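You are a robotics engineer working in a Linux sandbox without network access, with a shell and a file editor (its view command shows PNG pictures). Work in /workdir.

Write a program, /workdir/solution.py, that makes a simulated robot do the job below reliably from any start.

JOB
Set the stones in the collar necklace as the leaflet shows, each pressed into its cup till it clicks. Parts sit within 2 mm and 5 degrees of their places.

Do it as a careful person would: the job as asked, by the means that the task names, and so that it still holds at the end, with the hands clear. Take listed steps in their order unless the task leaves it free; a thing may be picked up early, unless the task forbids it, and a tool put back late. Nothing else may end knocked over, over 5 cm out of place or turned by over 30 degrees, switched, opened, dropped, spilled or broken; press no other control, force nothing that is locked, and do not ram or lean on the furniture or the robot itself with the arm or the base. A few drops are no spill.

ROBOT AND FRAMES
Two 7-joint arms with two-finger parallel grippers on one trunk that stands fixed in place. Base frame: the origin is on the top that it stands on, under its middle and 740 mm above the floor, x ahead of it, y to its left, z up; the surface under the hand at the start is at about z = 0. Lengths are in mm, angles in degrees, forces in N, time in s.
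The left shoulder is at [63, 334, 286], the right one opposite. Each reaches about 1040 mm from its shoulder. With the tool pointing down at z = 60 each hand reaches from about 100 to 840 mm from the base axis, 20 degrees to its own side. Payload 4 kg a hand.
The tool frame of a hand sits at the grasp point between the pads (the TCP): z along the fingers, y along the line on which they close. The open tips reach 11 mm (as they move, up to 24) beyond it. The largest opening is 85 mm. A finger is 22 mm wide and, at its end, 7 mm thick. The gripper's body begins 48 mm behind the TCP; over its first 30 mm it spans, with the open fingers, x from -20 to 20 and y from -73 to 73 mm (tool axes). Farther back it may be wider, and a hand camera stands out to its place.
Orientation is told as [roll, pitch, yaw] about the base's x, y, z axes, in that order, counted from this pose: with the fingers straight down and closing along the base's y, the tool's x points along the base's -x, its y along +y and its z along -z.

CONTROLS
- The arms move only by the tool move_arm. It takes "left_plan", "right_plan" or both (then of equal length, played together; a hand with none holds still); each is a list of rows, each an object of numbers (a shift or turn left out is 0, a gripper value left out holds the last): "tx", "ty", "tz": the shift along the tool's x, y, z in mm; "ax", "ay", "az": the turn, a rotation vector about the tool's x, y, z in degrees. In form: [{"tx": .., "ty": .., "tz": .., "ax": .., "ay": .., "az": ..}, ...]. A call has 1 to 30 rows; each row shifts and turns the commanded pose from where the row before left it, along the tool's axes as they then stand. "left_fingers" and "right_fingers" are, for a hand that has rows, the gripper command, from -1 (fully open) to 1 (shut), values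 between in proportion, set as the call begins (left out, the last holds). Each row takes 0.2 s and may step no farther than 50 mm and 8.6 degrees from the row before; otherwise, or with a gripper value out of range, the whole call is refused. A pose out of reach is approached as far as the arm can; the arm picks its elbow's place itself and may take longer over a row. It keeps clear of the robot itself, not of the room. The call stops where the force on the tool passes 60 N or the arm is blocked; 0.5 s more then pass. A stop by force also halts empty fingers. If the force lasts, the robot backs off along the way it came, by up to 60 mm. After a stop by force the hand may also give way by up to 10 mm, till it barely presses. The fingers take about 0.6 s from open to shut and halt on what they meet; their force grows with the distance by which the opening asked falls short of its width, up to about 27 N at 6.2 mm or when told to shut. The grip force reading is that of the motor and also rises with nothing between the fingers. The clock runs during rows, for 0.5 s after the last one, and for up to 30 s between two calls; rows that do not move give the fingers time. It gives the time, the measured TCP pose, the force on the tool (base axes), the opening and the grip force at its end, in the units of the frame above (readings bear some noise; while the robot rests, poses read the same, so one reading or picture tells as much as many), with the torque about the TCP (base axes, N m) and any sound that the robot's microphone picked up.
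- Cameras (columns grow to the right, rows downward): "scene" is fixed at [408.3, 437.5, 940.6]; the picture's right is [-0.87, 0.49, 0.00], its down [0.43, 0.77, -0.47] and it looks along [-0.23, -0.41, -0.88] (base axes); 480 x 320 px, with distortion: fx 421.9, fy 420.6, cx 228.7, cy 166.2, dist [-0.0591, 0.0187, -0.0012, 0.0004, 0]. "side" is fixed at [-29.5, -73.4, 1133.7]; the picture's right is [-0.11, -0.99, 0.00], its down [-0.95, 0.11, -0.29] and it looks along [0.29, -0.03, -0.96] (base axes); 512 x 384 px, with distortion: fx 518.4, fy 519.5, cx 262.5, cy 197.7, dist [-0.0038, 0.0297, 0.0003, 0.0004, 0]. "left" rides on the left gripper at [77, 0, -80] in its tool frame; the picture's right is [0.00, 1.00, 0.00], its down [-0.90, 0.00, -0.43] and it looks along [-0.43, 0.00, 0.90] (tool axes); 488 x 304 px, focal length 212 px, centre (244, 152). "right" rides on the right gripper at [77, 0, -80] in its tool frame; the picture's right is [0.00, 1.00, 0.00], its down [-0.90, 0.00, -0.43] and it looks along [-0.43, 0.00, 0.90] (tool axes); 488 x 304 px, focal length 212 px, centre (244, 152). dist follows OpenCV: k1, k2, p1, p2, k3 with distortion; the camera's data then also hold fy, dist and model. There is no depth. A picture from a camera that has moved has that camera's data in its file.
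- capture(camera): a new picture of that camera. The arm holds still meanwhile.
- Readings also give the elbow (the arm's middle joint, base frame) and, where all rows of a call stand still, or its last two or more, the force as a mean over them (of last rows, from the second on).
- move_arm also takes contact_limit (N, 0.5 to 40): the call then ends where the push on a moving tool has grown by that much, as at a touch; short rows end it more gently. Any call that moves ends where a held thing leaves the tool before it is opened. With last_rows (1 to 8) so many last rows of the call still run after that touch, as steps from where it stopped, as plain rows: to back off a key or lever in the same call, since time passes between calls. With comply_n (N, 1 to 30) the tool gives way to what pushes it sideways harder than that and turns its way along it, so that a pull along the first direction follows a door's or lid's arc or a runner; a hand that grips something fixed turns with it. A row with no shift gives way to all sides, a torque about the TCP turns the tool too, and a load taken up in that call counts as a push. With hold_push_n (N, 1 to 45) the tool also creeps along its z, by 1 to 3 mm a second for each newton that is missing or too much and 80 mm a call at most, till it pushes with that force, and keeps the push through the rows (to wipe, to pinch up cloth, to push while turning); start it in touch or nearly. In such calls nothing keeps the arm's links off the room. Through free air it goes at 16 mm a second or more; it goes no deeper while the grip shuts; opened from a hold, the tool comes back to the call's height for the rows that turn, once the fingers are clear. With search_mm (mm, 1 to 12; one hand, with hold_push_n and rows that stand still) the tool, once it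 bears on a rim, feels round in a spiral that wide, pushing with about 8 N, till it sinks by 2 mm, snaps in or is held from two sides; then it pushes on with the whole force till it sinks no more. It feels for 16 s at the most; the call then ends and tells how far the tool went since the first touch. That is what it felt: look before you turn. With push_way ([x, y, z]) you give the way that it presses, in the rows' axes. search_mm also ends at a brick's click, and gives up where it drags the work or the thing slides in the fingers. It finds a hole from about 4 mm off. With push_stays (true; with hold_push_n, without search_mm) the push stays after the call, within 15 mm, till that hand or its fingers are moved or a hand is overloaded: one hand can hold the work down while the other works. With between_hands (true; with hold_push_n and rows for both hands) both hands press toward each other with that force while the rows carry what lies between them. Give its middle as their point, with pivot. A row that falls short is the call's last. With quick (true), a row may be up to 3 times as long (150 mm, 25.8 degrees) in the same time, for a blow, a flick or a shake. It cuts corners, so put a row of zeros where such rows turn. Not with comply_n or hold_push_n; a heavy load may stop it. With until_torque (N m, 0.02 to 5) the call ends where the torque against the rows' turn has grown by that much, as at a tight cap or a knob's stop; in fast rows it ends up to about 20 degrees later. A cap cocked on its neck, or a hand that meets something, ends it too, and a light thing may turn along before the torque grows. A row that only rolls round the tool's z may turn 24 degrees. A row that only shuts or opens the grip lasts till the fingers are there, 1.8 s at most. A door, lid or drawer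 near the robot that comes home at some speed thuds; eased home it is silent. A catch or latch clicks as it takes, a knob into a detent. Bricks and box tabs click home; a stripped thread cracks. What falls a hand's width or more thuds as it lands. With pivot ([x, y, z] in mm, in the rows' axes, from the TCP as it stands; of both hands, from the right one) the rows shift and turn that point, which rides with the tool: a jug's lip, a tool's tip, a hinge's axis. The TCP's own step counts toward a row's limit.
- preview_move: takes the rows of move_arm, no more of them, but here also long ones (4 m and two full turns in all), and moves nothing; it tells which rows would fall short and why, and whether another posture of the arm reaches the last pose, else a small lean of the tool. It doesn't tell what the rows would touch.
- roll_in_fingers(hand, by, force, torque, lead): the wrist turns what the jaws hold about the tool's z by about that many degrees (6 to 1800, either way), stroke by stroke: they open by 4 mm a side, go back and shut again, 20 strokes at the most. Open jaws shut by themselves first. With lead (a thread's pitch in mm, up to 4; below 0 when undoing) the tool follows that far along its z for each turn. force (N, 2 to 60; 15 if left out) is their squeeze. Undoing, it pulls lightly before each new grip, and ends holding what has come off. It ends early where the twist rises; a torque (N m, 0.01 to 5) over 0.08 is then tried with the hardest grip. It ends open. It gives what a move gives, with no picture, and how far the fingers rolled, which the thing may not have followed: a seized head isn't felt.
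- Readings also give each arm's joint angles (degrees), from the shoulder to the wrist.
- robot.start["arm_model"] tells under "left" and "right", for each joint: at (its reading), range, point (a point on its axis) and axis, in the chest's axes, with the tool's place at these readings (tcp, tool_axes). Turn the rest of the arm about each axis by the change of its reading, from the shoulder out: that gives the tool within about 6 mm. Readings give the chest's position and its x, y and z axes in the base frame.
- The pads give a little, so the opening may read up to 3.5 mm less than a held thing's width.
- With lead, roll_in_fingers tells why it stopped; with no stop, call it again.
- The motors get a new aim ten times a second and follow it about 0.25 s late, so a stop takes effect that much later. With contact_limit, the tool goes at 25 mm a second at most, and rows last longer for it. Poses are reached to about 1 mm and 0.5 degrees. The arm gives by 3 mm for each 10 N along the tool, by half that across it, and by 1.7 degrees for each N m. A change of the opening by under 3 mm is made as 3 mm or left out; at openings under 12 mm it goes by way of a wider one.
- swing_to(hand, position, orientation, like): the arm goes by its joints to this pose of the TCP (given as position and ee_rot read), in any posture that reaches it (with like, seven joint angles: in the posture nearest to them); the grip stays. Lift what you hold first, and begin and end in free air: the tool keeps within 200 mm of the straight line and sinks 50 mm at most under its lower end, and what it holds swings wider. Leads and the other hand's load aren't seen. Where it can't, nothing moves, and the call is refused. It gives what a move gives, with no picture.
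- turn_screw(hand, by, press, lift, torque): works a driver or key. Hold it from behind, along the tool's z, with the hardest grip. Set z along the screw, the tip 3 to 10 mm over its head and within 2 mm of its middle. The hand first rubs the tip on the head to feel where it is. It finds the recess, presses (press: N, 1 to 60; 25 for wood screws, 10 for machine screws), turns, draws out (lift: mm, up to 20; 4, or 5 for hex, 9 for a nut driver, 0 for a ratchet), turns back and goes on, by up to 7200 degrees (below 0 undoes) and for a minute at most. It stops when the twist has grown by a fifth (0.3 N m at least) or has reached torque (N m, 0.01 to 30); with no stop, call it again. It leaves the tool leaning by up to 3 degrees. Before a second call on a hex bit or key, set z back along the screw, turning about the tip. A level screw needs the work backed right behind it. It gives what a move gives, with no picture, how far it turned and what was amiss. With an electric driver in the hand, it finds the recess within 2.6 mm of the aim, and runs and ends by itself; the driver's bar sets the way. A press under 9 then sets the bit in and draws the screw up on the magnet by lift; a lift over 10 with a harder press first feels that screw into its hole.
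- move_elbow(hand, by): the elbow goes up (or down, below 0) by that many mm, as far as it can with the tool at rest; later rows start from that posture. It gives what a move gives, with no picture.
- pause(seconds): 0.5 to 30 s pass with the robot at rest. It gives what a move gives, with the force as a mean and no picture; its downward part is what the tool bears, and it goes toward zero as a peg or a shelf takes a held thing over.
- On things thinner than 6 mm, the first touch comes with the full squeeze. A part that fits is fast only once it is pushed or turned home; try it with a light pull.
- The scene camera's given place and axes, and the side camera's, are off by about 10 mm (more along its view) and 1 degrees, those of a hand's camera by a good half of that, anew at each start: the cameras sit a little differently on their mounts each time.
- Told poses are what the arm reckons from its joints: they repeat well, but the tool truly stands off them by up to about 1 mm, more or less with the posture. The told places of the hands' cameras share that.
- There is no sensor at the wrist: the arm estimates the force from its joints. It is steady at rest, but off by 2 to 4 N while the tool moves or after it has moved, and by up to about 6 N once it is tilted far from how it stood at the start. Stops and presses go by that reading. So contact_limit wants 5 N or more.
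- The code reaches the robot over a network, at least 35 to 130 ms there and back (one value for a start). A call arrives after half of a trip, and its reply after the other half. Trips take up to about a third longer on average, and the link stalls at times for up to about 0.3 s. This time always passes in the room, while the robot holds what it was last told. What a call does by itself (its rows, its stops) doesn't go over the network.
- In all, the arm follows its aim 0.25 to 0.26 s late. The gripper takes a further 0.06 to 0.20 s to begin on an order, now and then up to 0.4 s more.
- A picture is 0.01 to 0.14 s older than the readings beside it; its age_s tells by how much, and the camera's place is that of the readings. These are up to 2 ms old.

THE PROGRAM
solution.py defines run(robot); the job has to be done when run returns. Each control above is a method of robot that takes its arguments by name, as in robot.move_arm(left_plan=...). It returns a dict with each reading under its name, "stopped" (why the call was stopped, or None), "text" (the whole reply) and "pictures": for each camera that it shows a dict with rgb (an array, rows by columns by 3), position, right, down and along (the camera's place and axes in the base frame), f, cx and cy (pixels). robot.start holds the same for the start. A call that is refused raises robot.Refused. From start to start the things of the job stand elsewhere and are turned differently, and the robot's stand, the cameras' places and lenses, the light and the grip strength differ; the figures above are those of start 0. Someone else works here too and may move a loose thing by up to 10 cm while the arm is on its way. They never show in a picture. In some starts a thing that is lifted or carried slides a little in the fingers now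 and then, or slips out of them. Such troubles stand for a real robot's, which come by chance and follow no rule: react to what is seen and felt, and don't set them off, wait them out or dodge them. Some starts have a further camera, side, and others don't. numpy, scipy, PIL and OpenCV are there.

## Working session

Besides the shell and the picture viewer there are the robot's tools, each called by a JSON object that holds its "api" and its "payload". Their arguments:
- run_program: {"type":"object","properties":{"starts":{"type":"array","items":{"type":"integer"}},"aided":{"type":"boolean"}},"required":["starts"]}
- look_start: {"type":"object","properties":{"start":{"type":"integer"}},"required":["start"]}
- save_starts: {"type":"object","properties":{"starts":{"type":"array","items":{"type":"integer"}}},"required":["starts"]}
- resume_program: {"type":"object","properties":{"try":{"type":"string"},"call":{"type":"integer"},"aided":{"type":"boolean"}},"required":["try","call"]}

Start 0 reads:
clock: 0.0
left_position: [459.3, -5.0, 365.0]
left_ee_rot: [0.0, 0.0, -0.1]
left_wrist_force: [0.0, 0.0, 0.0]
left_ft_torque: [0.0, 0.0, 0.0]
left_finger_gap: 85.2
left_finger_force: 0.0
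left_joint angles: [38.7, 29.6, -2.3, 56.2, 1.1, 94.2, 139.5]
left_elbow: [226.0, 204.1, 651.9]
right_position: [506.5, -532.0, 281.3]
right_ee_rot: [0.0, 0.0, 0.0]
right_wrist_force: [0.0, 0.0, 0.0]
right_ft_torque: [0.0, 0.0, 0.0]
right_finger_gap: 85.2
right_finger_force: 0.0
right_joint angles: [0.6, 29.3, 41.8, 78.5, -19.4, 79.4, -139.0]
right_elbow: [270.0, -334.9, 651.0]
chest position: [0.1, 0.1, 285.9]
chest axes: [[1.0, 0.0, 0.0], [0.0, 1.0, 0.0], [0.0, 0.0, 1.0]]
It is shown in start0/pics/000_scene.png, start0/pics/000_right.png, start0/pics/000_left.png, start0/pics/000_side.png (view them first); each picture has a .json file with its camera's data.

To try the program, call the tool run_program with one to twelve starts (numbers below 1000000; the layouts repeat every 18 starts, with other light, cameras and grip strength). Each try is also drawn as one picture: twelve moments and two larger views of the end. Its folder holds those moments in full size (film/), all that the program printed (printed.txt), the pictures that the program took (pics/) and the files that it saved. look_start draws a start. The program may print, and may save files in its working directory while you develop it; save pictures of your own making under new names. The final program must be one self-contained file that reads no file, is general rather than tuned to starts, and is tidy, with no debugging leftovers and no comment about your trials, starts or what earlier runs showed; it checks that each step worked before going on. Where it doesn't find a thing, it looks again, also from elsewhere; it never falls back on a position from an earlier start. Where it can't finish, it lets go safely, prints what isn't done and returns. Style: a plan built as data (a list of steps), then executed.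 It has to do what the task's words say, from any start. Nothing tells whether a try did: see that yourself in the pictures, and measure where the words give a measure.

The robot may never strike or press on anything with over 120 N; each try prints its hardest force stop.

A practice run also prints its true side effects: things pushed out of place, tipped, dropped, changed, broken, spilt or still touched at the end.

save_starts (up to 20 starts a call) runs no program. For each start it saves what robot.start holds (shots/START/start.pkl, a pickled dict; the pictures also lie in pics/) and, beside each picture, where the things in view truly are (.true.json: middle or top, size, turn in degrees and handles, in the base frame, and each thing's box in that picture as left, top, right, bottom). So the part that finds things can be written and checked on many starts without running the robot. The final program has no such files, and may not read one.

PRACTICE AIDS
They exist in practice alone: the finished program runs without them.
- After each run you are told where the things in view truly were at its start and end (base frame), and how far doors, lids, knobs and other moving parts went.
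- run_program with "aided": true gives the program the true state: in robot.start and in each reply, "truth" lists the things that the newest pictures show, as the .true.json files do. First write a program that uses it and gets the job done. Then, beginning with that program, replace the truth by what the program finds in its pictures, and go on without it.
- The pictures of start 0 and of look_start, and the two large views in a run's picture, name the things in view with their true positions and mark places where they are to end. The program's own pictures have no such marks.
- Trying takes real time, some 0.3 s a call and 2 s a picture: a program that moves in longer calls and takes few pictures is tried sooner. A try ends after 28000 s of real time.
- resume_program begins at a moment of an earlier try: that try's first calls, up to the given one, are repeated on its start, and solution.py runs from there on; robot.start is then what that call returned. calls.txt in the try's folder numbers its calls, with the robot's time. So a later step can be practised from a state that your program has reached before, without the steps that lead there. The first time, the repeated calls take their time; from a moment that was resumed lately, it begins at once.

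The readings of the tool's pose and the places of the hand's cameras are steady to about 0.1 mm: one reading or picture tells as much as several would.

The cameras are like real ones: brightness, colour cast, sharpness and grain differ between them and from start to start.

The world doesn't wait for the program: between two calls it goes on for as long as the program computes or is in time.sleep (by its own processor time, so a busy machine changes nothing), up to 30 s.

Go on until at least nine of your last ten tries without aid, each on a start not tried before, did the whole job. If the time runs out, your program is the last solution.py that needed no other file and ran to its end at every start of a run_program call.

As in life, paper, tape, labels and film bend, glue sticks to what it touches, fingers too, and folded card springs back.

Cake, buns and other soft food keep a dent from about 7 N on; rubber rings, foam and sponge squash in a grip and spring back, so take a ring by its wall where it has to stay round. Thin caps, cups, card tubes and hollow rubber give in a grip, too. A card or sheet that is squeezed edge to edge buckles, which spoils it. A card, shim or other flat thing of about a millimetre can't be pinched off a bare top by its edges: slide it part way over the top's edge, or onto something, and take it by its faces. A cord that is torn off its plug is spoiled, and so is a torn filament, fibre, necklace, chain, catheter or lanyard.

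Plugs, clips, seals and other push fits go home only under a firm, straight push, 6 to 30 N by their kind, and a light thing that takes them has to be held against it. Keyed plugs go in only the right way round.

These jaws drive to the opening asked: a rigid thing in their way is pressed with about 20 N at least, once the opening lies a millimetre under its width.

```bash
cd /workdir; ls -laR . | head -50; cat start0/pics/*.json; nproc; free -g; python3 --version
```

```text
.:
total 16
drwxr-xr-x  4 agent agent 4096 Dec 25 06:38 .
drwxr-xr-x 22 root  root  4096 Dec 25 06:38 ..
drwxr-xr-x  2 agent agent 4096 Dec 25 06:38 pics
drwxr-xr-x  3 agent agent 4096 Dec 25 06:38 start0

./pics:
total 8
drwxr-xr-x 2 agent agent 4096 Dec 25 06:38 .
drwxr-xr-x 4 agent agent 4096 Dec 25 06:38 ..

./start0:
total 12
drwxr-xr-x 3 agent agent 4096 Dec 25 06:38 .
drwxr-xr-x 4 agent agent 4096 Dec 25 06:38 ..
drwxr-xr-x 2 agent agent 4096 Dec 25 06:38 pics

./start0/pics:
total 980
drwxr-xr-x 2 agent agent   4096 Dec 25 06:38 .
drwxr-xr-x 3 agent agent   4096 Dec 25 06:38 ..
-rw-r--r-- 1 agent agent    189 Jan  1  1970 000_left.json
-rw-r--r-- 1 agent agent 229777 Jan  1  1970 000_left.png
-rw-r--r-- 1 agent agent    192 Jan  1  1970 000_right.json
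-rw-r--r-- 1 agent agent 201259 Jan  1  1970 000_right.png
-rw-r--r-- 1 agent agent    273 Jan  1  1970 000_scene.json
-rw-r--r-- 1 agent agent 252856 Jan  1  1970 000_scene.png
-rw-r--r-- 1 agent agent    270 Jan  1  1970 000_side.json
-rw-r--r-- 1 agent agent 286142 Jan  1  1970 000_side.png
{"position": [382.4, -5.0, 445.5], "right": [0.0025, 1.0, 0.0016], "down": [0.903, -0.0029, 0.4297], "along": [0.4297, 0.0003, -0.903], "f": 211.9, "cx": 244.0, "cy": 152.0, "age_s": 0.034}{"position": [428.4, -532.2, 359.6], "right": [0.0007, 1.0, 0.0025], "down": [0.9029, -0.0017, 0.4299], "along": [0.4299, 0.002, -0.9029], "f": 211.9, "cx": 244.0, "cy": 152.0, "age_s": 0.046}{"position": [408.3, 437.5, 940.6], "right": [-0.8711, 0.491, 0.0], "down": [0.4325, 0.7673, -0.4735], "along": [-0.2325, -0.4125, -0.8808], "f": 421.9, "cx": 228.7, "cy": 166.2, "fy": 420.6, "dist": [-0.0591, 0.0187, -0.0012, 0.0004, 0], "model": "radial", "age_s": 0.043}{"position": [-29.5, -73.4, 1133.7], "right": [-0.1149, -0.9934, 0.0], "down": [-0.9507, 0.11, -0.29], "along": [0.2881, -0.0333, -0.957], "f": 518.4, "cx": 262.5, "cy": 197.7, "fy": 519.5, "dist": [-0.0038, 0.0297, 0.0003, 0.0004, 0], "model": "radial", "age_s": 0.022}2
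               total        used        free      shared  buff/cache   available
Mem:               3           0           3           0           0           3
Swap:              0           0           0
Python 3.13.15
```

View /workdir/start0/pics/000_scene.png

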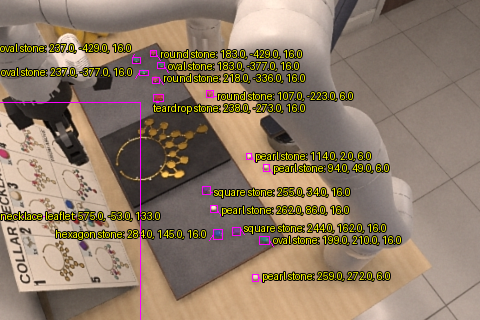

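View /workdir/start0/pics/000_right.png

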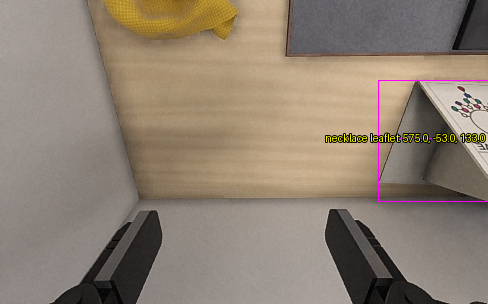

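View /workdir/start0/pics/000_left.png

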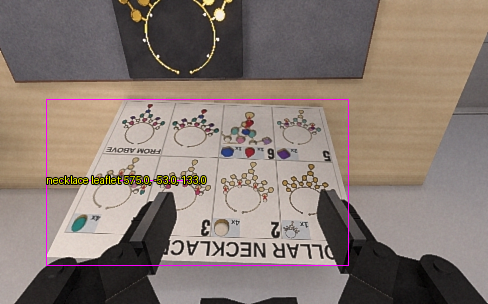

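View /workdir/start0/pics/000_side.png

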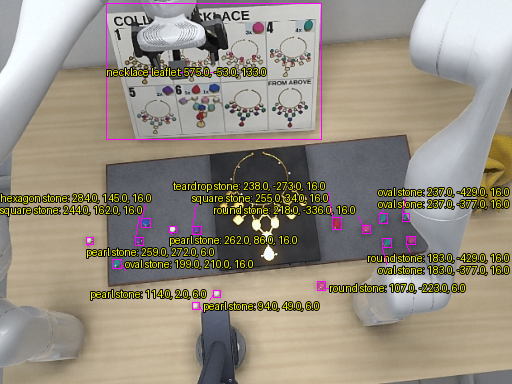

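{"api": "save_starts", "payload": {"starts": [0,1,2,3,4,5,6,7,8,9,10,11,12,13,14,15,16,17]}}

```text
shots/0: start.pkl, pics/000_scene.true.json, pics/000_right.true.json, pics/000_left.true.json, pics/000_side.true.json
shots/1: start.pkl, pics/000_scene.true.json, pics/000_right.true.json, pics/000_left.true.json, pics/000_side.true.json
shots/2: start.pkl, pics/000_scene.true.json, pics/000_right.true.json, pics/000_left.true.json, pics/000_side.true.json
shots/3: start.pkl, pics/000_scene.true.json, pics/000_right.true.json, pics/000_left.true.json, pics/000_side.true.json
shots/4: start.pkl, pics/000_scene.true.json, pics/000_right.true.json, pics/000_left.true.json, pics/000_side.true.json
shots/5: start.pkl, pics/000_scene.true.json, pics/000_right.true.json, pics/000_left.true.json, pics/000_side.true.json
shots/6: start.pkl, pics/000_scene.true.json, pics/000_right.true.json, pics/000_left.true.json, pics/000_side.true.json
shots/7: start.pkl, pics/000_scene.true.json, pics/000_right.true.json, pics/000_left.true.json, pics/000_side.true.json
shots/8: start.pkl, pics/000_scene.true.json, pics/000_right.true.json, pics/000_left.true.json, pics/000_side.true.json
shots/9: start.pkl, pics/000_scene.true.json, pics/000_right.true.json, pics/000_left.true.json, pics/000_side.true.json
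shots/10: start.pkl, pics/000_scene.true.json, pics/000_right.true.json, pics/000_left.true.json, pics/000_side.true.json
shots/11: start.pkl, pics/000_scene.true.json, pics/000_right.true.json, pics/000_left.true.json, pics/000_side.true.json
shots/12: start.pkl, pics/000_scene.true.json, pics/000_right.true.json, pics/000_left.true.json, pics/000_side.true.json
shots/13: start.pkl, pics/000_scene.true.json, pics/000_right.true.json, pics/000_left.true.json, pics/000_side.true.json
shots/14: start.pkl, pics/000_scene.true.json, pics/000_right.true.json, pics/000_left.true.json, pics/000_side.true.json
shots/15: start.pkl, pics/000_scene.true.json, pics/000_right.true.json, pics/000_left.true.json, pics/000_side.true.json
shots/16: start.pkl, pics/000_scene.true.json, pics/000_right.true.json, pics/000_left.true.json, pics/000_side.true.json
shots/17: start.pkl, pics/000_scene.true.json, pics/000_right.true.json, pics/000_left.true.json, pics/000_side.true.json
```

{"api": "look_start", "payload": {"start": 1}}

```text
clock: 0.0
left_position: [542.7, -19.1, 299.0]
left_ee_rot: [0.0, 0.0, 0.0]
left_wrist_force: [0.0, 0.0, 0.0]
left_ft_torque: [0.0, 0.0, 0.0]
left_finger_gap: 85.3
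left_finger_force: 0.0
left_joint angles: [32.5, 42.4, -8.6, 45.9, 5.8, 92.0, 141.4]
left_elbow: [301.9, 181.9, 597.1]
right_position: [432.3, -615.5, 255.7]
right_ee_rot: [0.0, 0.0, 0.0]
right_wrist_force: [0.0, 0.0, 0.0]
right_ft_torque: [0.0, 0.0, 0.0]
right_finger_gap: 85.3
right_finger_force: 0.0
right_joint angles: [-28.1, 24.3, 14.3, 85.5, -6.2, 70.9, -136.8]
right_elbow: [212.0, -417.1, 668.9]
chest position: [0.0, 0.1, 285.9]
chest axes: [[1.0, 0.0, 0.0], [0.0, 1.0, 0.0], [0.0, 0.0, 1.0]]
pictures: runs/002_start1/pics/000_scene.png, runs/002_start1/pics/000_right.png, runs/002_start1/pics/000_left.png, runs/002_start1/pics/000_side.png
```

```bash
cd /workdir; ls shots/0 shots/0/pics; cat shots/0/pics/000_side.true.json; echo; python3 -c "
import pickle
d=pickle.load(open('shots/0/start.pkl','rb'))
for k,v in d.items():
    if k=='pictures':
        for c,p in v.items(): print(c,{a:(b if a!='rgb' else b.shape) for a,b in p.items()})
    else: print(k,v)
"; pip list 2>/dev/null
```

```text
shots/0:
pics
start.pkl

shots/0/pics:
000_left.json
000_left.png
000_left.true.json
000_right.json
000_right.png
000_right.true.json
000_scene.json
000_scene.png
000_scene.true.json
000_side.json
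000_side.png
000_side.true.json
{"time_s": 0.0, "things": [{"name": "pearl stone", "centre": [94.0, 49.0, 6.0], "size": [14.0, 14.0, 12.0], "yaw": -49.0, "tilt": 0, "foot_top_z": [0.0, 12.0], "box": [192, 302, 199, 309]}, {"name": "round stone", "centre": [107.0, -223.0, 6.0], "size": [18.0, 18.0, 12.0], "yaw": 11.0, "tilt": 0, "foot_top_z": [0.0, 12.0], "box": [317, 281, 325, 290]}, {"name": "pearl stone", "centre": [262.0, 86.0, 16.0], "size": [14.0, 14.0, 12.0], "yaw": 54.0, "tilt": 0, "foot_top_z": [10.0, 22.0], "box": [169, 226, 176, 232]}, {"name": "round stone", "centre": [218.0, -336.0, 16.0], "size": [18.0, 18.0, 12.0], "yaw": 81.0, "tilt": 0, "foot_top_z": [10.0, 22.0], "box": [362, 225, 370, 233]}, {"name": "pearl stone", "centre": [259.0, 272.0, 6.0], "size": [14.0, 14.0, 12.0], "yaw": 171.0, "tilt": 0, "foot_top_z": [0.0, 12.0], "box": [86, 237, 93, 244]}, {"name": "round stone", "centre": [183.0, -429.0, 16.0], "size": [18.0, 18.0, 12.0], "yaw": -31.0, "tilt": 0, "foot_top_z": [10.0, 22.0], "box": [406, 236, 415, 244]}, {"name": "pearl stone", "centre": [114.0, 2.0, 6.0], "size": [14.0, 14.0, 12.0], "yaw": 76.0, "tilt": 0, "foot_top_z": [0.0, 12.0], "box": [213, 290, 220, 297]}, {"name": "oval stone", "centre": [199.0, 210.0, 16.0], "size": [15.0, 22.0, 12.0], "yaw": 41.0, "tilt": 0, "foot_top_z": [10.0, 22.0], "box": [112, 259, 121, 268]}, {"name": "square stone", "centre": [244.0, 162.0, 16.0], "size": [18.0, 18.0, 12.0], "yaw": -60.0, "tilt": 0, "foot_top_z": [10.0, 22.0], "box": [135, 237, 143, 245]}, {"name": "oval stone", "centre": [237.0, -377.0, 16.0], "size": [15.0, 22.0, 12.0], "yaw": -124.0, "tilt": 0, "foot_top_z": [10.0, 22.0], "box": [379, 213, 387, 223]}, {"name": "oval stone", "centre": [237.0, -429.0, 16.0], "size": [15.0, 22.0, 12.0], "yaw":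 -131.0, "tilt": 0, "foot_top_z": [10.0, 22.0], "box": [402, 213, 409, 221]}, {"name": "square stone", "centre": [255.0, 34.0, 16.0], "size": [18.0, 18.0, 12.0], "yaw": -123.0, "tilt": 0, "foot_top_z": [10.0, 22.0], "box": [192, 226, 201, 234]}, {"name": "oval stone", "centre": [183.0, -377.0, 16.0], "size": [15.0, 22.0, 12.0], "yaw": -145.0, "tilt": 0, "foot_top_z": [10.0, 22.0], "box": [382, 238, 391, 247]}, {"name": "hexagon stone", "centre": [284.0, 145.0, 16.0], "size": [18.0, 21.0, 12.0], "yaw": -83.0, "tilt": 0, "foot_top_z": [10.0, 22.0], "box": [141, 218, 150, 227]}, {"name": "teardrop stone", "centre": [238.0, -273.0, 16.0], "size": [20.0, 27.0, 12.0], "yaw": -88.0, "tilt": 0, "foot_top_z": [10.0, 22.0], "box": [332, 217, 341, 229]}, {"name": "necklace leaflet", "centre": [575.0, -53.0, 133.0], "size": [420.0, 193.0, 265.0], "yaw": -93.0, "tilt": 0, "foot_top_z": [0.0, 265.0], "box": [106, 3, 321, 139]}]}
stopped None
text clock: 0.0
left_position: [459.3, -5.0, 365.0]
left_ee_rot: [0.0, 0.0, -0.1]
left_wrist_force: [0.0, 0.0, 0.0]
left_ft_torque: [0.0, 0.0, 0.0]
left_finger_gap: 85.2
left_finger_force: 0.0
left_joint angles: [38.7, 29.6, -2.3, 56.2, 1.1, 94.2, 139.5]
left_elbow: [226.0, 204.1, 651.9]
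right_position: [506.5, -532.0, 281.3]
right_ee_rot: [0.0, 0.0, 0.0]
right_wrist_force: [0.0, 0.0, 0.0]
right_ft_torque: [0.0, 0.0, 0.0]
right_finger_gap: 85.2
right_finger_force: 0.0
right_joint angles: [0.6, 29.3, 41.8, 78.5, -19.4, 79.4, -139.0]
right_elbow: [270.0, -334.9, 651.0]
chest position: [0.1, 0.1, 285.9]
chest axes: [[1.0, 0.0, 0.0], [0.0, 1.0, 0.0], [0.0, 0.0, 1.0]]
clock 0.0
left_position [459.3, -5.0, 365.0]
left_ee_rot [0.0, 0.0, -0.1]
left_wrist_force [0.0, 0.0, 0.0]
left_ft_torque [0.0, 0.0, 0.0]
left_finger_gap 85.2
left_finger_force 0.0
left_joint angles [38.7, 29.6, -2.3, 56.2, 1.1, 94.2, 139.5]
left_elbow [226.0, 204.1, 651.9]
right_position [506.5, -532.0, 281.3]
right_ee_rot [0.0, 0.0, 0.0]
right_wrist_force [0.0, 0.0, 0.0]
right_ft_torque [0.0, 0.0, 0.0]
right_finger_gap 85.2
right_finger_force 0.0
right_joint angles [0.6, 29.3, 41.8, 78.5, -19.4, 79.4, -139.0]
right_elbow [270.0, -334.9, 651.0]
chest position [0.1, 0.1, 285.9]
chest axes [[1.0, 0.0, 0.0], [0.0, 1.0, 0.0], [0.0, 0.0, 1.0]]
scene {'position': array([408.3, 437.5, 940.6]), 'right': array([-0.8711,  0.491 ,  0.    ]), 'down': array([ 0.4325,  0.7673, -0.4735]), 'along': array([-0.2325, -0.4125, -0.8808]), 'f': 421.9, 'cx': 228.7, 'cy': 166.2, 'fy': 420.6, 'dist': array([-0.0591,  0.0187, -0.0012,  0.0004,  0.    ]), 'model': 'radial', 'age_s': 0.043, 'rgb': (320, 480, 3)}
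right {'position': array([ 428.4, -532.2,  359.6]), 'right': array([7.0e-04, 1.0e+00, 2.5e-03]), 'down': array([ 0.9029, -0.0017,  0.4299]), 'along': array([ 0.4299,  0.002 , -0.9029]), 'f': 211.9, 'cx': 244.0, 'cy': 152.0, 'age_s': 0.046, 'rgb': (304, 488, 3)}
left {'position': array([382.4,  -5. , 445.5]), 'right': array([0.0025, 1.    , 0.0016]), 'down': array([ 0.903 , -0.0029,  0.4297]), 'along': array([ 4.297e-01,  3.000e-04, -9.030e-01]), 'f': 211.9, 'cx': 244.0, 'cy': 152.0, 'age_s': 0.034, 'rgb': (304, 488, 3)}
side {'position': array([ -29.5,  -73.4, 1133.7]), 'right': array([-0.1149, -0.9934,  0.    ]), 'down': array([-0.9507,  0.11  , -0.29  ]), 'along': array([ 0.2881, -0.0333, -0.957 ]), 'f': 518.4, 'cx': 262.5, 'cy': 197.7, 'fy': 519.5, 'dist': array([-0.0038,  0.0297,  0.0003,  0.0004,  0.    ]), 'model': 'radial', 'age_s': 0.022, 'rgb': (384, 512, 3)}
arm_model {'left': {'at': [38.66, 29.63, -2.33, 56.22, 1.14, 94.16, 139.48], 'range': [[-175.0, 175.0], [-126.0, 126.0], [-175.0, 175.0], [2.0, 145.0], [-175.0, 175.0], [-117.0, 117.0], [-175.0, 175.0]], 'point': [[60.0, 330.0, -128.3], [63.4, 334.2, 0.0], [148.6, 274.2, 182.9], [225.6, 204.4, 365.9], [379.3, 64.2, 381.2], [459.4, -4.7, 388.8], [459.2, -4.8, 221.4]], 'axis': [[0.0, 0.0, -1.0], [0.6248, 0.7808, 0.0], [0.3861, -0.3089, 0.8692], [0.6519, 0.7581, -0.0201], [0.7572, -0.6492, 0.0726], [0.6509, 0.7592, -0.0003], [-0.0002, -0.0002, -1.0]], 'slides': [False, False, False, False, False, False, False], 'tcp': [459.2, -4.9, 79.3], 'tool_axes': [[-1.0, 0.0017, 0.0002], [0.0017, 1.0, -0.0002], [-0.0002, -0.0002, -1.0]]}, 'right': {'at': [0.64, 29.29, 41.82, 78.51, -19.39, 79.43, -138.97], 'range': [[-175.0, 175.0], [-126.0, 126.0], [-175.0, 175.0], [2.0, 145.0], [-175.0, 175.0], [-117.0, 117.0], [-175.0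, 175.0]], 'point': [[60.0, -330.0, -128.3], [60.1, -335.4, 0.0], [163.0, -340.6, 183.5], [269.6, -334.6, 364.9], [427.8, -464.3, 324.6], [506.5, -532.5, 305.2], [506.6, -532.4, 137.7]], 'axis': [[0.0, 0.0, 1.0], [-0.0112, 0.9999, 0.0], [-0.4891, -0.0055, -0.8722], [0.5732, 0.7517, -0.3262], [-0.7417, 0.6452, 0.1835], [0.6564, 0.7544, 0.0002], [-0.0001, -0.0003, 1.0]], 'slides': [False, False, False, False, False, False, False], 'tcp': [506.6, -532.3, -4.3], 'tool_axes': [[-1.0, -0.0001, 0.0], [-0.0001, 1.0, 0.0003], [0.0001, 0.0003, -1.0]]}}
```

View /workdir/runs/002_start1/pics/000_side.png

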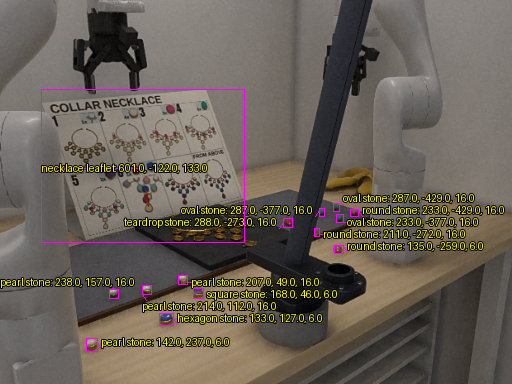

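View /workdir/runs/002_start1/pics/000_left.png

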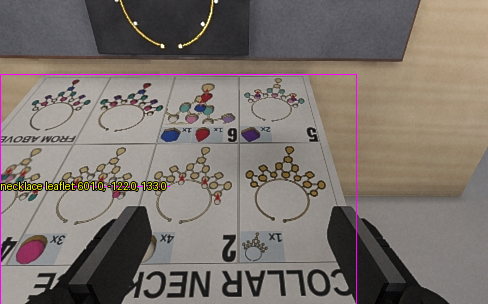

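```bash
cd /workdir; mkdir -p dev; cat > dev/mont.py <<'E'
import pickle, numpy as np, cv2, sys
for cam in ['scene','side','left','right']:
    ims=[]
    for s in range(18):
        d=pickle.load(open(f'shots/{s}/start.pkl','rb'))
        p=d['pictures'].get(cam)
        im=np.zeros((320,480,3),np.uint8)
        if p is not None:
            im=cv2.resize(p['rgb'],(480,320))
            if cam in('scene','side'): print(s,cam,p['rgb'].shape,p['position'],p['along'],p['f'])
            else: print(s,cam,p['rgb'].shape,p['f'],p['cx'],p['cy'],p.get('dist'), d[cam+'_position'], np.round(p['position']-d[cam+'_position'],1))
        im=im.copy(); cv2.putText(im,str(s),(5,25),0,0.8,(255,0,0),2)
        ims.append(im)
    for h in range(2):
        m=np.vstack([np.hstack(ims[h*9+r*3:h*9+r*3+3]) for r in range(3)])
        cv2.imwrite(f'dev/m_{cam}{h}.png',m[...,::-1])
E
python3 dev/mont.py
```

```text
0 scene (320, 480, 3) [408.3 437.5 940.6] [-0.2325 -0.4125 -0.8808] 421.9
1 scene (320, 480, 3) [611.2 457.2 796.2] [-0.4777 -0.4557 -0.7511] 396.8
2 scene (320, 480, 3) [239.7 812.6 371. ] [ 0.1032 -0.9495 -0.2964] 396.7
3 scene (320, 480, 3) [579.7 522.4 707.2] [-0.361  -0.6444 -0.6741] 368.9
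4 scene (320, 480, 3) [553.  538.5 709.4] [-0.301  -0.6648 -0.6837] 351.9
5 scene (320, 480, 3) [517.7 621.7 672.8] [-0.2996 -0.7277 -0.617 ] 378.8
6 scene (320, 480, 3) [121.9 756.1 367. ] [ 0.0734 -0.9495 -0.305 ] 379.0
7 scene (320, 480, 3) [529.4 631.  656.3] [-0.2895 -0.7338 -0.6146] 366.5
8 scene (320, 480, 3) [604.2 565.  645.7] [-0.3824 -0.6861 -0.6189] 367.3
9 scene (320, 480, 3) [  34.6 -115.9 1057.7] [ 0.2293 -0.0613 -0.9714] 360.5
10 scene (320, 480, 3) [560.4 649.4 516.7] [-0.36   -0.7936 -0.4905] 363.7
11 scene (320, 480, 3) [345.2 768.3 442.4] [-0.0492 -0.9209 -0.3867] 376.4
12 scene (320, 480, 3) [444.8 624.8 700.2] [-0.3719 -0.6518 -0.6609] 360.7
13 scene (320, 480, 3) [560.3 363.8 867.1] [-0.3515 -0.3451 -0.8703] 415.3
14 scene (320, 480, 3) [  15.  -147.8 1050.7] [ 0.2698  0.0609 -0.961 ] 391.8
15 scene (320, 480, 3) [208.2 782.2 382.5] [-0.1032 -0.9447 -0.3114] 393.2
16 scene (320, 480, 3) [371.4 608.5 734.1] [-0.2386 -0.6679 -0.705 ] 335.6
17 scene (320, 480, 3) [379.7 644.1 652.4] [-0.2199 -0.7357 -0.6406] 336.3
0 side (384, 512, 3) [ -29.5  -73.4 1133.7] [ 0.2881 -0.0333 -0.957 ] 518.4
1 side (384, 512, 3) [-461.6  469.5  401.2] [ 0.7141 -0.6323 -0.3004] 518.4
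2 side (384, 512, 3) [-110.5  -57.5 1106.8] [ 0.2907 -0.0075 -0.9568] 451.5
3 side (384, 512, 3) [ -85.   -48.6 1000.8] [ 0.3237  0.006  -0.9461] 449.5
4 side (384, 512, 3) [ -36.4  -16.6 1073.1] [ 0.2626 -0.0877 -0.9609] 422.5
5 side (384, 512, 3) [  13.4   -5.9 1100. ] [ 0.1214 -0.0642 -0.9905] 399.8
6 side (384, 512, 3) [ -84.3  152.5 1386.5] [ 0.2388 -0.1567 -0.9583] 518.4
7 side (384, 512, 3) [   3.7 -118.6 1078.2] [ 0.1611  0.1063 -0.9812] 416.7
8 side (384, 512, 3) [-100.8   -8.  1070.2] [ 0.303  -0.0464 -0.9518] 421.1
9 side (384, 512, 3) [531.9 672.4 535. ] [-0.3206 -0.7946 -0.5156] 428.0
10 side (384, 512, 3) [  77.8 -157.5 1121.4] [ 0.0664  0.0582 -0.9961] 396.2
11 side (384, 512, 3) [-308.5  572.1  547.9] [ 0.4989 -0.7456 -0.4418] 518.4
12 side (384, 512, 3) [ -33.4  -97.4 1078.7] [ 0.2038  0.0224 -0.9788] 404.3
13 side (384, 512, 3) [-174.1   42.6 1355.7] [ 0.3029 -0.1002 -0.9477] 518.4
14 side (384, 512, 3) [ 84.2 760.7 396.8] [ 0.1609 -0.9252 -0.3438] 453.2
15 side (384, 512, 3) [-476.   537.6  506.8] [ 0.58   -0.7158 -0.389 ] 518.4
16 side (384, 512, 3) [   9.   -47.8 1069.1] [ 0.1875 -0.0156 -0.9821] 403.8
17 side (384, 512, 3) [ -23.5  -82.4 1043.2] [ 0.2268  0.0252 -0.9736] 416.1
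0 left (304, 488, 3) 211.9 244.0 152.0 None [459.3, -5.0, 365.0] [-76.9   0.   80.5]
1 left (304, 488, 3) 211.9 244.0 152.0 None [542.7, -19.1, 299.0] [-76.4   0.1  80.1]
2 left (304, 488, 3) 211.9 244.0 152.0 None [543.2, -20.5, 279.6] [-77.3   0.4  80.7]
3 left (304, 488, 3) 211.9 244.0 152.0 None [542.5, 21.6, 306.6] [-76.8  -0.3  80.8]
4 left (304, 488, 3) 211.9 244.0 152.0 None [453.3, -74.2, 364.8] [-77.    0.2  80. ]
5 left (304, 488, 3) 211.9 244.0 152.0 None [459.8, -8.9, 364.8] [-77.3   0.   80.2]
6 left (304, 488, 3) 211.9 244.0 152.0 None [459.8, -1.5, 364.8] [-77.   -0.1  80.2]
7 left (304, 488, 3) 211.9 244.0 152.0 None [454.8, -68.7, 364.5] [-77.    0.   80.4]
8 left (304, 488, 3) 211.9 244.0 152.0 None [455.6, -58.4, 364.8] [-76.9   0.1  80.1]
9 left (304, 488, 3) 211.9 244.0 152.0 None [451.6, -87.9, 286.6] [-77.2  -0.2  80.1]
10 left (304, 488, 3) 211.9 244.0 152.0 None [454.1, -74.8, 343.8] [-77.   -0.1  80.2]
11 left (304, 488, 3) 211.9 244.0 152.0 None [454.2, -71.9, 364.9] [-76.6  -0.2  80.4]
12 left (304, 488, 3) 211.9 244.0 152.0 None [456.6, -51.9, 364.0] [-78.2   0.4  79.6]
13 left (304, 488, 3) 211.9 244.0 152.0 None [543.6, -20.4, 294.8] [-77.2   0.2  80.3]
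14 left (304, 488, 3) 211.9 244.0 152.0 None [459.0, -29.9, 363.9] [-76.6  -0.3  80.5]
15 left (304, 488, 3) 211.9 244.0 152.0 None [453.5, -76.2, 322.4] [-77.   -0.2  80.3]
16 left (304, 488, 3) 211.9 244.0 152.0 None [458.4, -28.3, 365.1] [-76.8  -0.2  80.5]
17 left (304, 488, 3) 211.9 244.0 152.0 None [459.7, -16.8, 364.8] [-76.8  -0.3  80.1]
0 right (304, 488, 3) 211.9 244.0 152.0 None [506.5, -532.0, 281.3] [-78.1  -0.2  78.3]
1 right (304, 488, 3) 211.9 244.0 152.0 None [432.3, -615.5, 255.7] [-76.9  -1.1  78.4]
2 right (304, 488, 3) 211.9 244.0 152.0 None [511.8, -570.4, 264.7] [-76.3   0.8  78.4]
3 right (304, 488, 3) 211.9 244.0 152.0 None [426.9, -404.5, 310.2] [-76.2   0.4  78.3]
4 right (304, 488, 3) 211.9 244.0 152.0 None [398.0, -569.9, 338.9] [-77.    0.7  78.7]
5 right (304, 488, 3) 211.9 244.0 152.0 None [457.8, -428.4, 358.1] [-77.3   0.9  78.3]
6 right (304, 488, 3) 211.9 244.0 152.0 None [434.1, -541.8, 270.0] [-77.7   0.5  78.7]
7 right (304, 488, 3) 211.9 244.0 152.0 None [394.4, -487.4, 321.7] [-76.5  -0.7  78.7]
8 right (304, 488, 3) 211.9 244.0 152.0 None [401.0, -555.5, 326.4] [-76.7   0.8  79. ]
9 right (304, 488, 3) 211.9 244.0 152.0 None [354.0, -517.5, 362.0] [-77.5   0.9  78.4]
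10 right (304, 488, 3) 211.9 244.0 152.0 None [435.5, -613.5, 289.4] [-77.5  -1.1  78.6]
11 right (304, 488, 3) 211.9 244.0 152.0 None [475.3, -541.3, 307.1] [-77.1  -0.7  78.7]
12 right (304, 488, 3) 211.9 244.0 152.0 None [360.3, -462.7, 334.0] [-76.1  -0.5  78.5]
13 right (304, 488, 3) 211.9 244.0 152.0 None [379.7, -498.4, 338.4] [-76.2  -0.1  78.7]
14 right (304, 488, 3) 211.9 244.0 152.0 None [394.8, -487.6, 345.9] [-77.7  -1.   77.9]
15 right (304, 488, 3) 211.9 244.0 152.0 None [414.7, -627.8, 305.3] [-77.6  -0.8  78.9]
16 right (304, 488, 3) 211.9 244.0 152.0 None [401.8, -461.6, 295.4] [-78.3  -0.3  77.4]
17 right (304, 488, 3) 211.9 244.0 152.0 None [427.8, -458.2, 302.5] [-78.   -0.8  78.3]
```

View /workdir/dev/m_scene0.png

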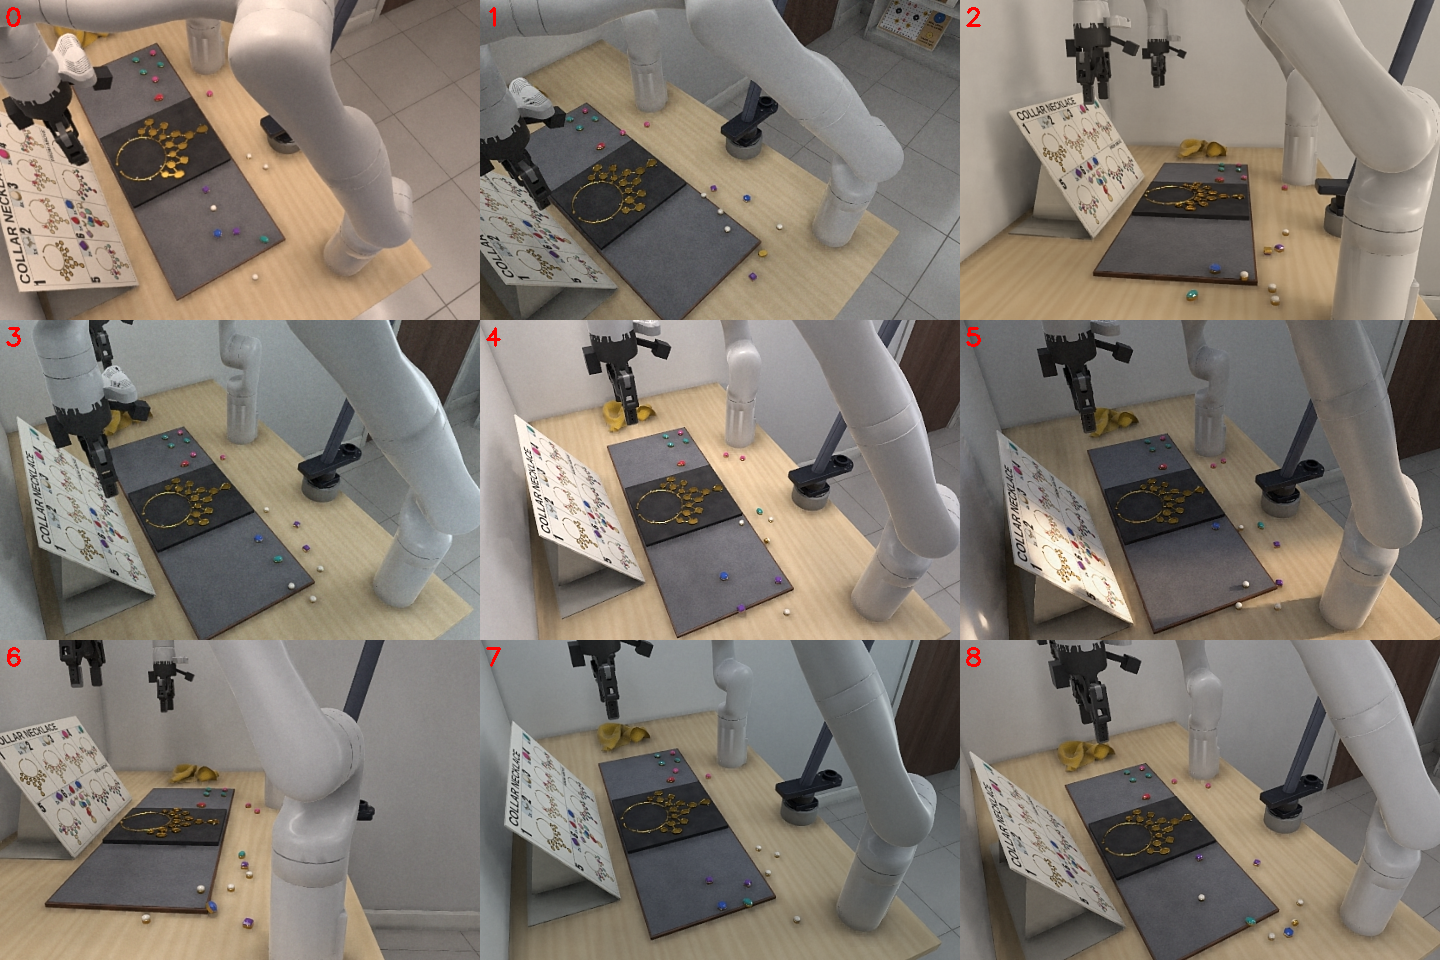

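View /workdir/dev/m_scene1.png

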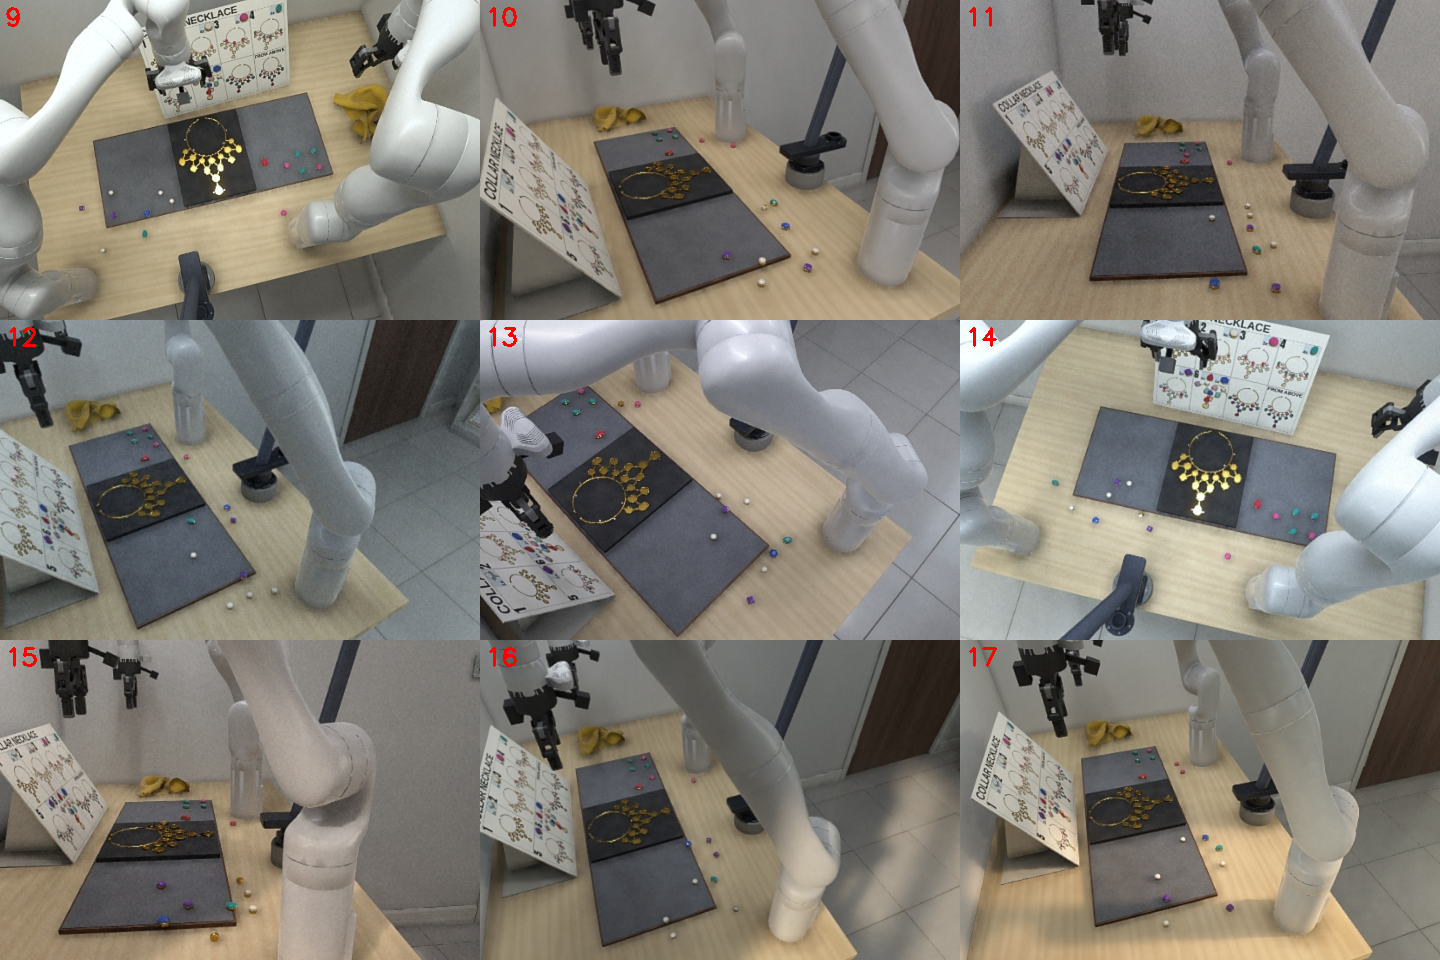

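View /workdir/dev/m_left0.png

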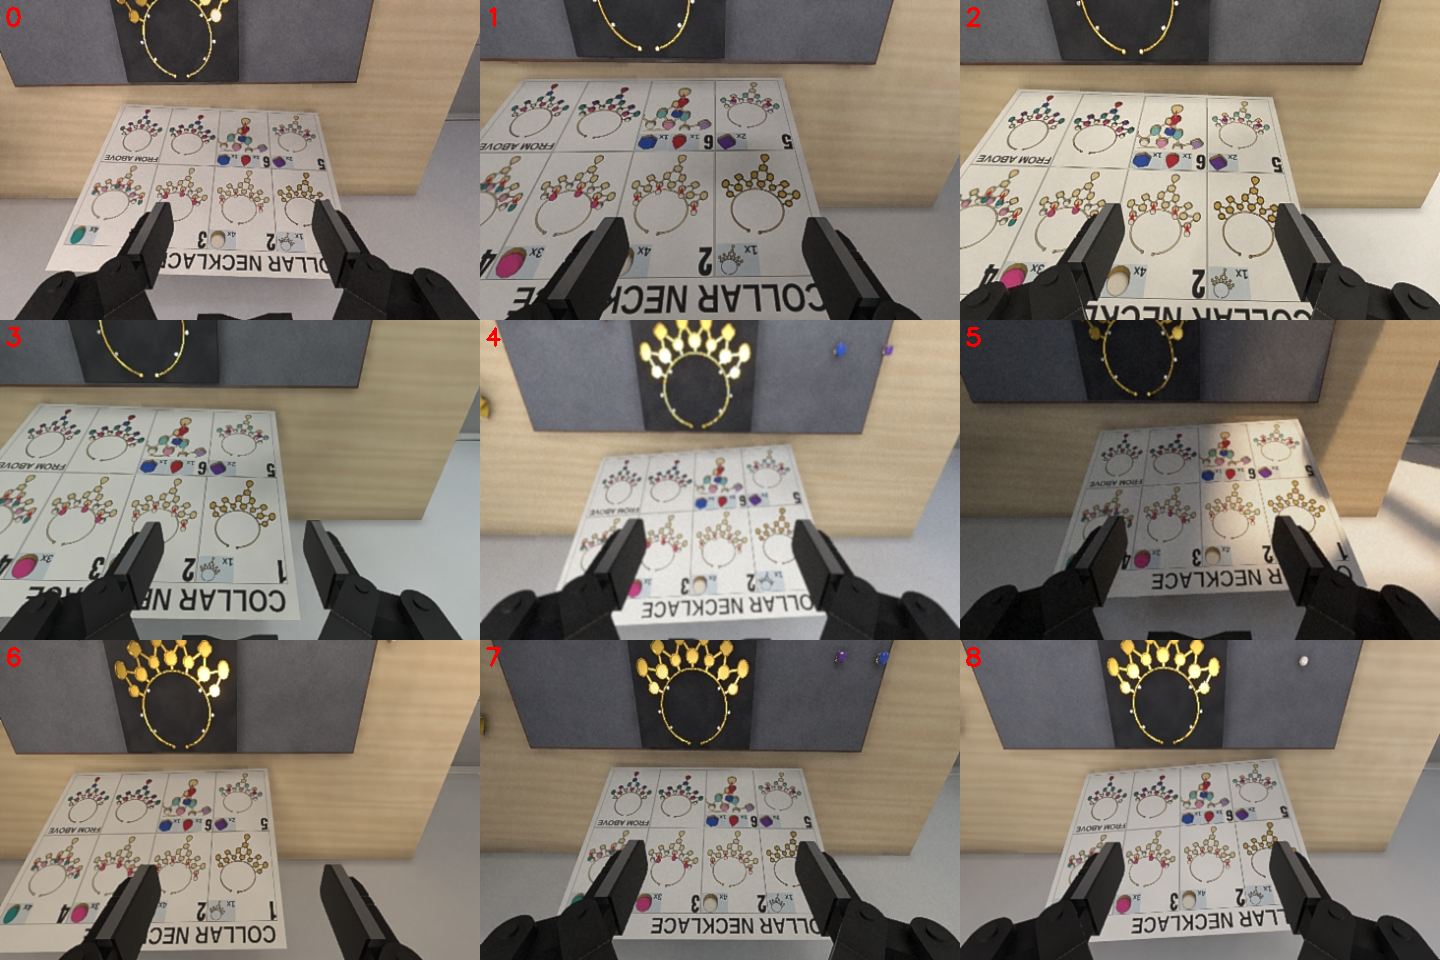

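```bash
cd /workdir; cat > dev/truths.py <<'E'
import json,glob,sys
for s in map(int,sys.argv[1:]):
    T={}
    for f in glob.glob(f'shots/{s}/pics/*.true.json'):
        for t in json.load(open(f))['things']:
            T[(t['name'],tuple(t['centre']))]=t
    print('---',s,len(T))
    print('; '.join(f"{t['name'].split()[0][:4]} {int(t['centre'][0])},{int(t['centre'][1])},{int(t['centre'][2])} y{int(t['yaw'])}"+(f" TILT{t['tilt']} {t['size']} {t['foot_top_z']}" if t['tilt'] else '') for k,t in sorted(T.items())))
    ex=set(k for t in T.values() for k in t)-{'name','centre','size','yaw','tilt','foot_top_z','box'}
    if ex: print(ex)
E
python3 dev/truths.py $(seq 0 17)
```

```text
--- 0 16
hexa 284,145,16 y-83; neck 575,-53,133 y-93; oval 183,-377,16 y-145; oval 199,210,16 y41; oval 237,-429,16 y-131; oval 237,-377,16 y-124; pear 94,49,6 y-49; pear 114,2,6 y76; pear 259,272,6 y171; pear 262,86,16 y54; roun 107,-223,6 y11; roun 183,-429,16 y-31; roun 218,-336,16 y81; squa 244,162,16 y-60; squa 255,34,16 y-123; tear 238,-273,16 y-88
--- 1 16
hexa 133,127,6 y62; neck 601,-122,133 y-89; oval 226,254,6 y57 TILT180 [15.0, 22.0, 12.0] [0.0, 12.0]; oval 233,-377,16 y-145; oval 287,-429,16 y-131; oval 287,-377,16 y-124; pear 142,237,6 y88; pear 207,49,16 y-22; pear 214,112,16 y-90; pear 238,157,16 y21; roun 135,-259,6 y-120; roun 211,-272,16 y-52; roun 233,-429,16 y-31; squa 168,46,6 y107; squa 283,273,6 y130; tear 288,-273,16 y-88
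--- 2 16
hexa 274,210,16 y-117; neck 619,-113,133 y-92; oval 233,-377,16 y-145; oval 287,-429,16 y-131; oval 287,-377,16 y-124; oval 306,275,6 y143; pear 136,35,6 y51; pear 178,277,6 y28; pear 180,244,6 y-81; pear 225,227,16 y72; roun 106,-249,6 y176; roun 218,-300,16 y168; roun 233,-429,16 y-31; squa 156,106,6 y81; squa 179,122,6 y42 TILT180 [18.0, 18.0, 12.0] [0.0, 12.0]; tear 288,-273,16 y-88
--- 3 16
hexa 250,73,16 y-60; neck 610,-122,133 y-91; oval 233,-377,16 y-145; oval 244,146,16 y-107; oval 287,-429,16 y-131; oval 287,-377,16 y-124; pear 171,210,6 y91; pear 175,-5,6 y-173; pear 234,262,6 y155; pear 259,219,16 y171; roun 168,-256,6 y117; roun 233,-429,16 y-31; roun 246,-301,16 y7; squa 136,75,6 y-105; squa 162,147,6 y137; tear 288,-273,16 y-88
--- 4 16
hexa 337,144,16 y23; neck 616,-119,133 y-86; oval 158,-7,6 y8; oval 233,-377,16 y-145; oval 287,-429,16 y-131; oval 287,-377,16 y-124; pear 144,31,6 y85; pear 190,89,7 y95 TILT90 [14.0, 14.0, 12.0] [-2.0, 15.0]; pear 226,17,16 y-129; pear 248,274,6 y81; roun 94,-232,6 y128; roun 136,-268,6 y-137; roun 233,-429,16 y-31; squa 228,203,16 y106; squa 337,231,16 y139; tear 288,-273,16 y-88
--- 5 16
hexa 200,19,16 y-144; neck 570,-7,133 y-87; oval 89,52,6 y3; oval 183,-377,16 y-145; oval 237,-429,16 y-131; oval 237,-377,16 y-124; pear 139,40,6 y167; pear 179,272,6 y133; pear 217,204,16 y-177; pear 252,240,6 y-141; roun 47,-245,6 y92; roun 88,-232,6 y140; roun 183,-429,16 y-31; squa 87,123,6 y118; squa 144,223,6 y15; tear 238,-273,16 y-88
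--- 6 16Traceback (most recent call last):
  File "/workdir/dev/truths.py", line 8, in <module>
    print('; '.join(f"{t['name'].split()[0][:4]} {int(t['centre'][0])},{int(t['centre'][1])},{int(t['centre'][2])} y{int(t['yaw'])}"+(f" TILT{t['tilt']} {t['size']} {t['foot_top_z']}" if t['tilt'] else '') for k,t in sorted(T.items())))
          ~~~~~~~~~^^^^^^^^^^^^^^^^^^^^^^^^^^^^^^^^^^^^^^^^^^^^^^^^^^^^^^^^^^^^^^^^^^^^^^^^^^^^^^^^^^^^^^^^^^^^^^^^^^^^^^^^^^^^^^^^^^^^^^^^^^^^^^^^^^^^^^^^^^^^^^^^^^^^^^^^^^^^^^^^^^^^^^^^^^^^^^^^^^^^^^^^^^^^^^^^^^^^^^^^^^^^^^^^^^^^^^^^
  File "/workdir/dev/truths.py", line 8, in <genexpr>
    print('; '.join(f"{t['name'].split()[0][:4]} {int(t['centre'][0])},{int(t['centre'][1])},{int(t['centre'][2])} y{int(t['yaw'])}"+(f" TILT{t['tilt']} {t['size']} {t['foot_top_z']}" if t['tilt'] else '') for k,t in sorted(T.items())))
                                                                                                                         ~^^^^^^^
KeyError: 'yaw'
```

```bash
cd /workdir; sed -i "s/y{int(t\['yaw'\])}/y{t.get('yaw')}/; s/t\['tilt'\] else/t.get('tilt',1) else/; s/TILT{t\['tilt'\]}/TILT{t.get('tilt')}/" dev/truths.py; python3 dev/truths.py $(seq 6 17); grep -h -o '{[^{]*}' shots/6/pics/*.true.json | grep -v yaw
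```

```text
--- 6 16
{"name": "polishing cloth", "centre": [368.0, -625.0, 18.0], "corners": [[460.0, -559.0, 2.0], [276.0, -570.0, 11.0], [274.0, -638.0, 8.0], [435.0, -702.0, 28.0]], "top_z": 56.0, "own_corners": [[276.0, -570.0, 11.0], [274.0, -638.0, 8.0], [445.0, -659.0, 1.0], [460.0, -559.0, 2.0]], "lies_open": 0.27}]}
{"name": "polishing cloth", "centre": [368.0, -625.0, 18.0], "corners": [[460.0, -559.0, 2.0], [276.0, -570.0, 11.0], [274.0, -638.0, 8.0], [435.0, -702.0, 28.0]], "top_z": 56.0, "own_corners": [[276.0, -570.0, 11.0], [274.0, -638.0, 8.0], [445.0, -659.0, 1.0], [460.0, -559.0, 2.0]], "lies_open": 0.27, "box": [135, 0, 247, 117]}]}
{"name": "polishing cloth", "centre": [368.0, -625.0, 18.0], "corners": [[460.0, -559.0, 2.0], [276.0, -570.0, 11.0], [274.0, -638.0, 8.0], [435.0, -702.0, 28.0]], "top_z": 56.0, "own_corners": [[276.0, -570.0, 11.0], [274.0, -638.0, 8.0], [445.0, -659.0, 1.0], [460.0, -559.0, 2.0]], "lies_open": 0.27, "box": [167, 124, 219, 143]}]}
{"name": "polishing cloth", "centre": [368.0, -625.0, 18.0], "corners": [[460.0, -559.0, 2.0], [276.0, -570.0, 11.0], [274.0, -638.0, 8.0], [435.0, -702.0, 28.0]], "top_z": 56.0, "own_corners": [[276.0, -570.0, 11.0], [274.0, -638.0, 8.0], [445.0, -659.0, 1.0], [460.0, -559.0, 2.0]], "lies_open": 0.27, "box": [358, 33, 415, 87]}]}Traceback (most recent call last):
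  File "/workdir/dev/truths.py", line 8, in <module>
    print('; '.join(f"{t['name'].split()[0][:4]} {int(t['centre'][0])},{int(t['centre'][1])},{int(t['centre'][2])} y{t.get('yaw')}"+(f" TILT{t.get('tilt')} {t['size']} {t['foot_top_z']}" if t.get('tilt',1) else '') for k,t in sorted(T.items())))
          ~~~~~~~~~^^^^^^^^^^^^^^^^^^^^^^^^^^^^^^^^^^^^^^^^^^^^^^^^^^^^^^^^^^^^^^^^^^^^^^^^^^^^^^^^^^^^^^^^^^^^^^^^^^^^^^^^^^^^^^^^^^^^^^^^^^^^^^^^^^^^^^^^^^^^^^^^^^^^^^^^^^^^^^^^^^^^^^^^^^^^^^^^^^^^^^^^^^^^^^^^^^^^^^^^^^^^^^^^^^^^^^^^^^^^^^^^^
  File "/workdir/dev/truths.py", line 8, in <genexpr>
    print('; '.join(f"{t['name'].split()[0][:4]} {int(t['centre'][0])},{int(t['centre'][1])},{int(t['centre'][2])} y{t.get('yaw')}"+(f" TILT{t.get('tilt')} {t['size']} {t['foot_top_z']}" if t.get('tilt',1) else '') for k,t in sorted(T.items())))
                                                                                                                                                             ~^^^^^^^^
KeyError: 'size'
```

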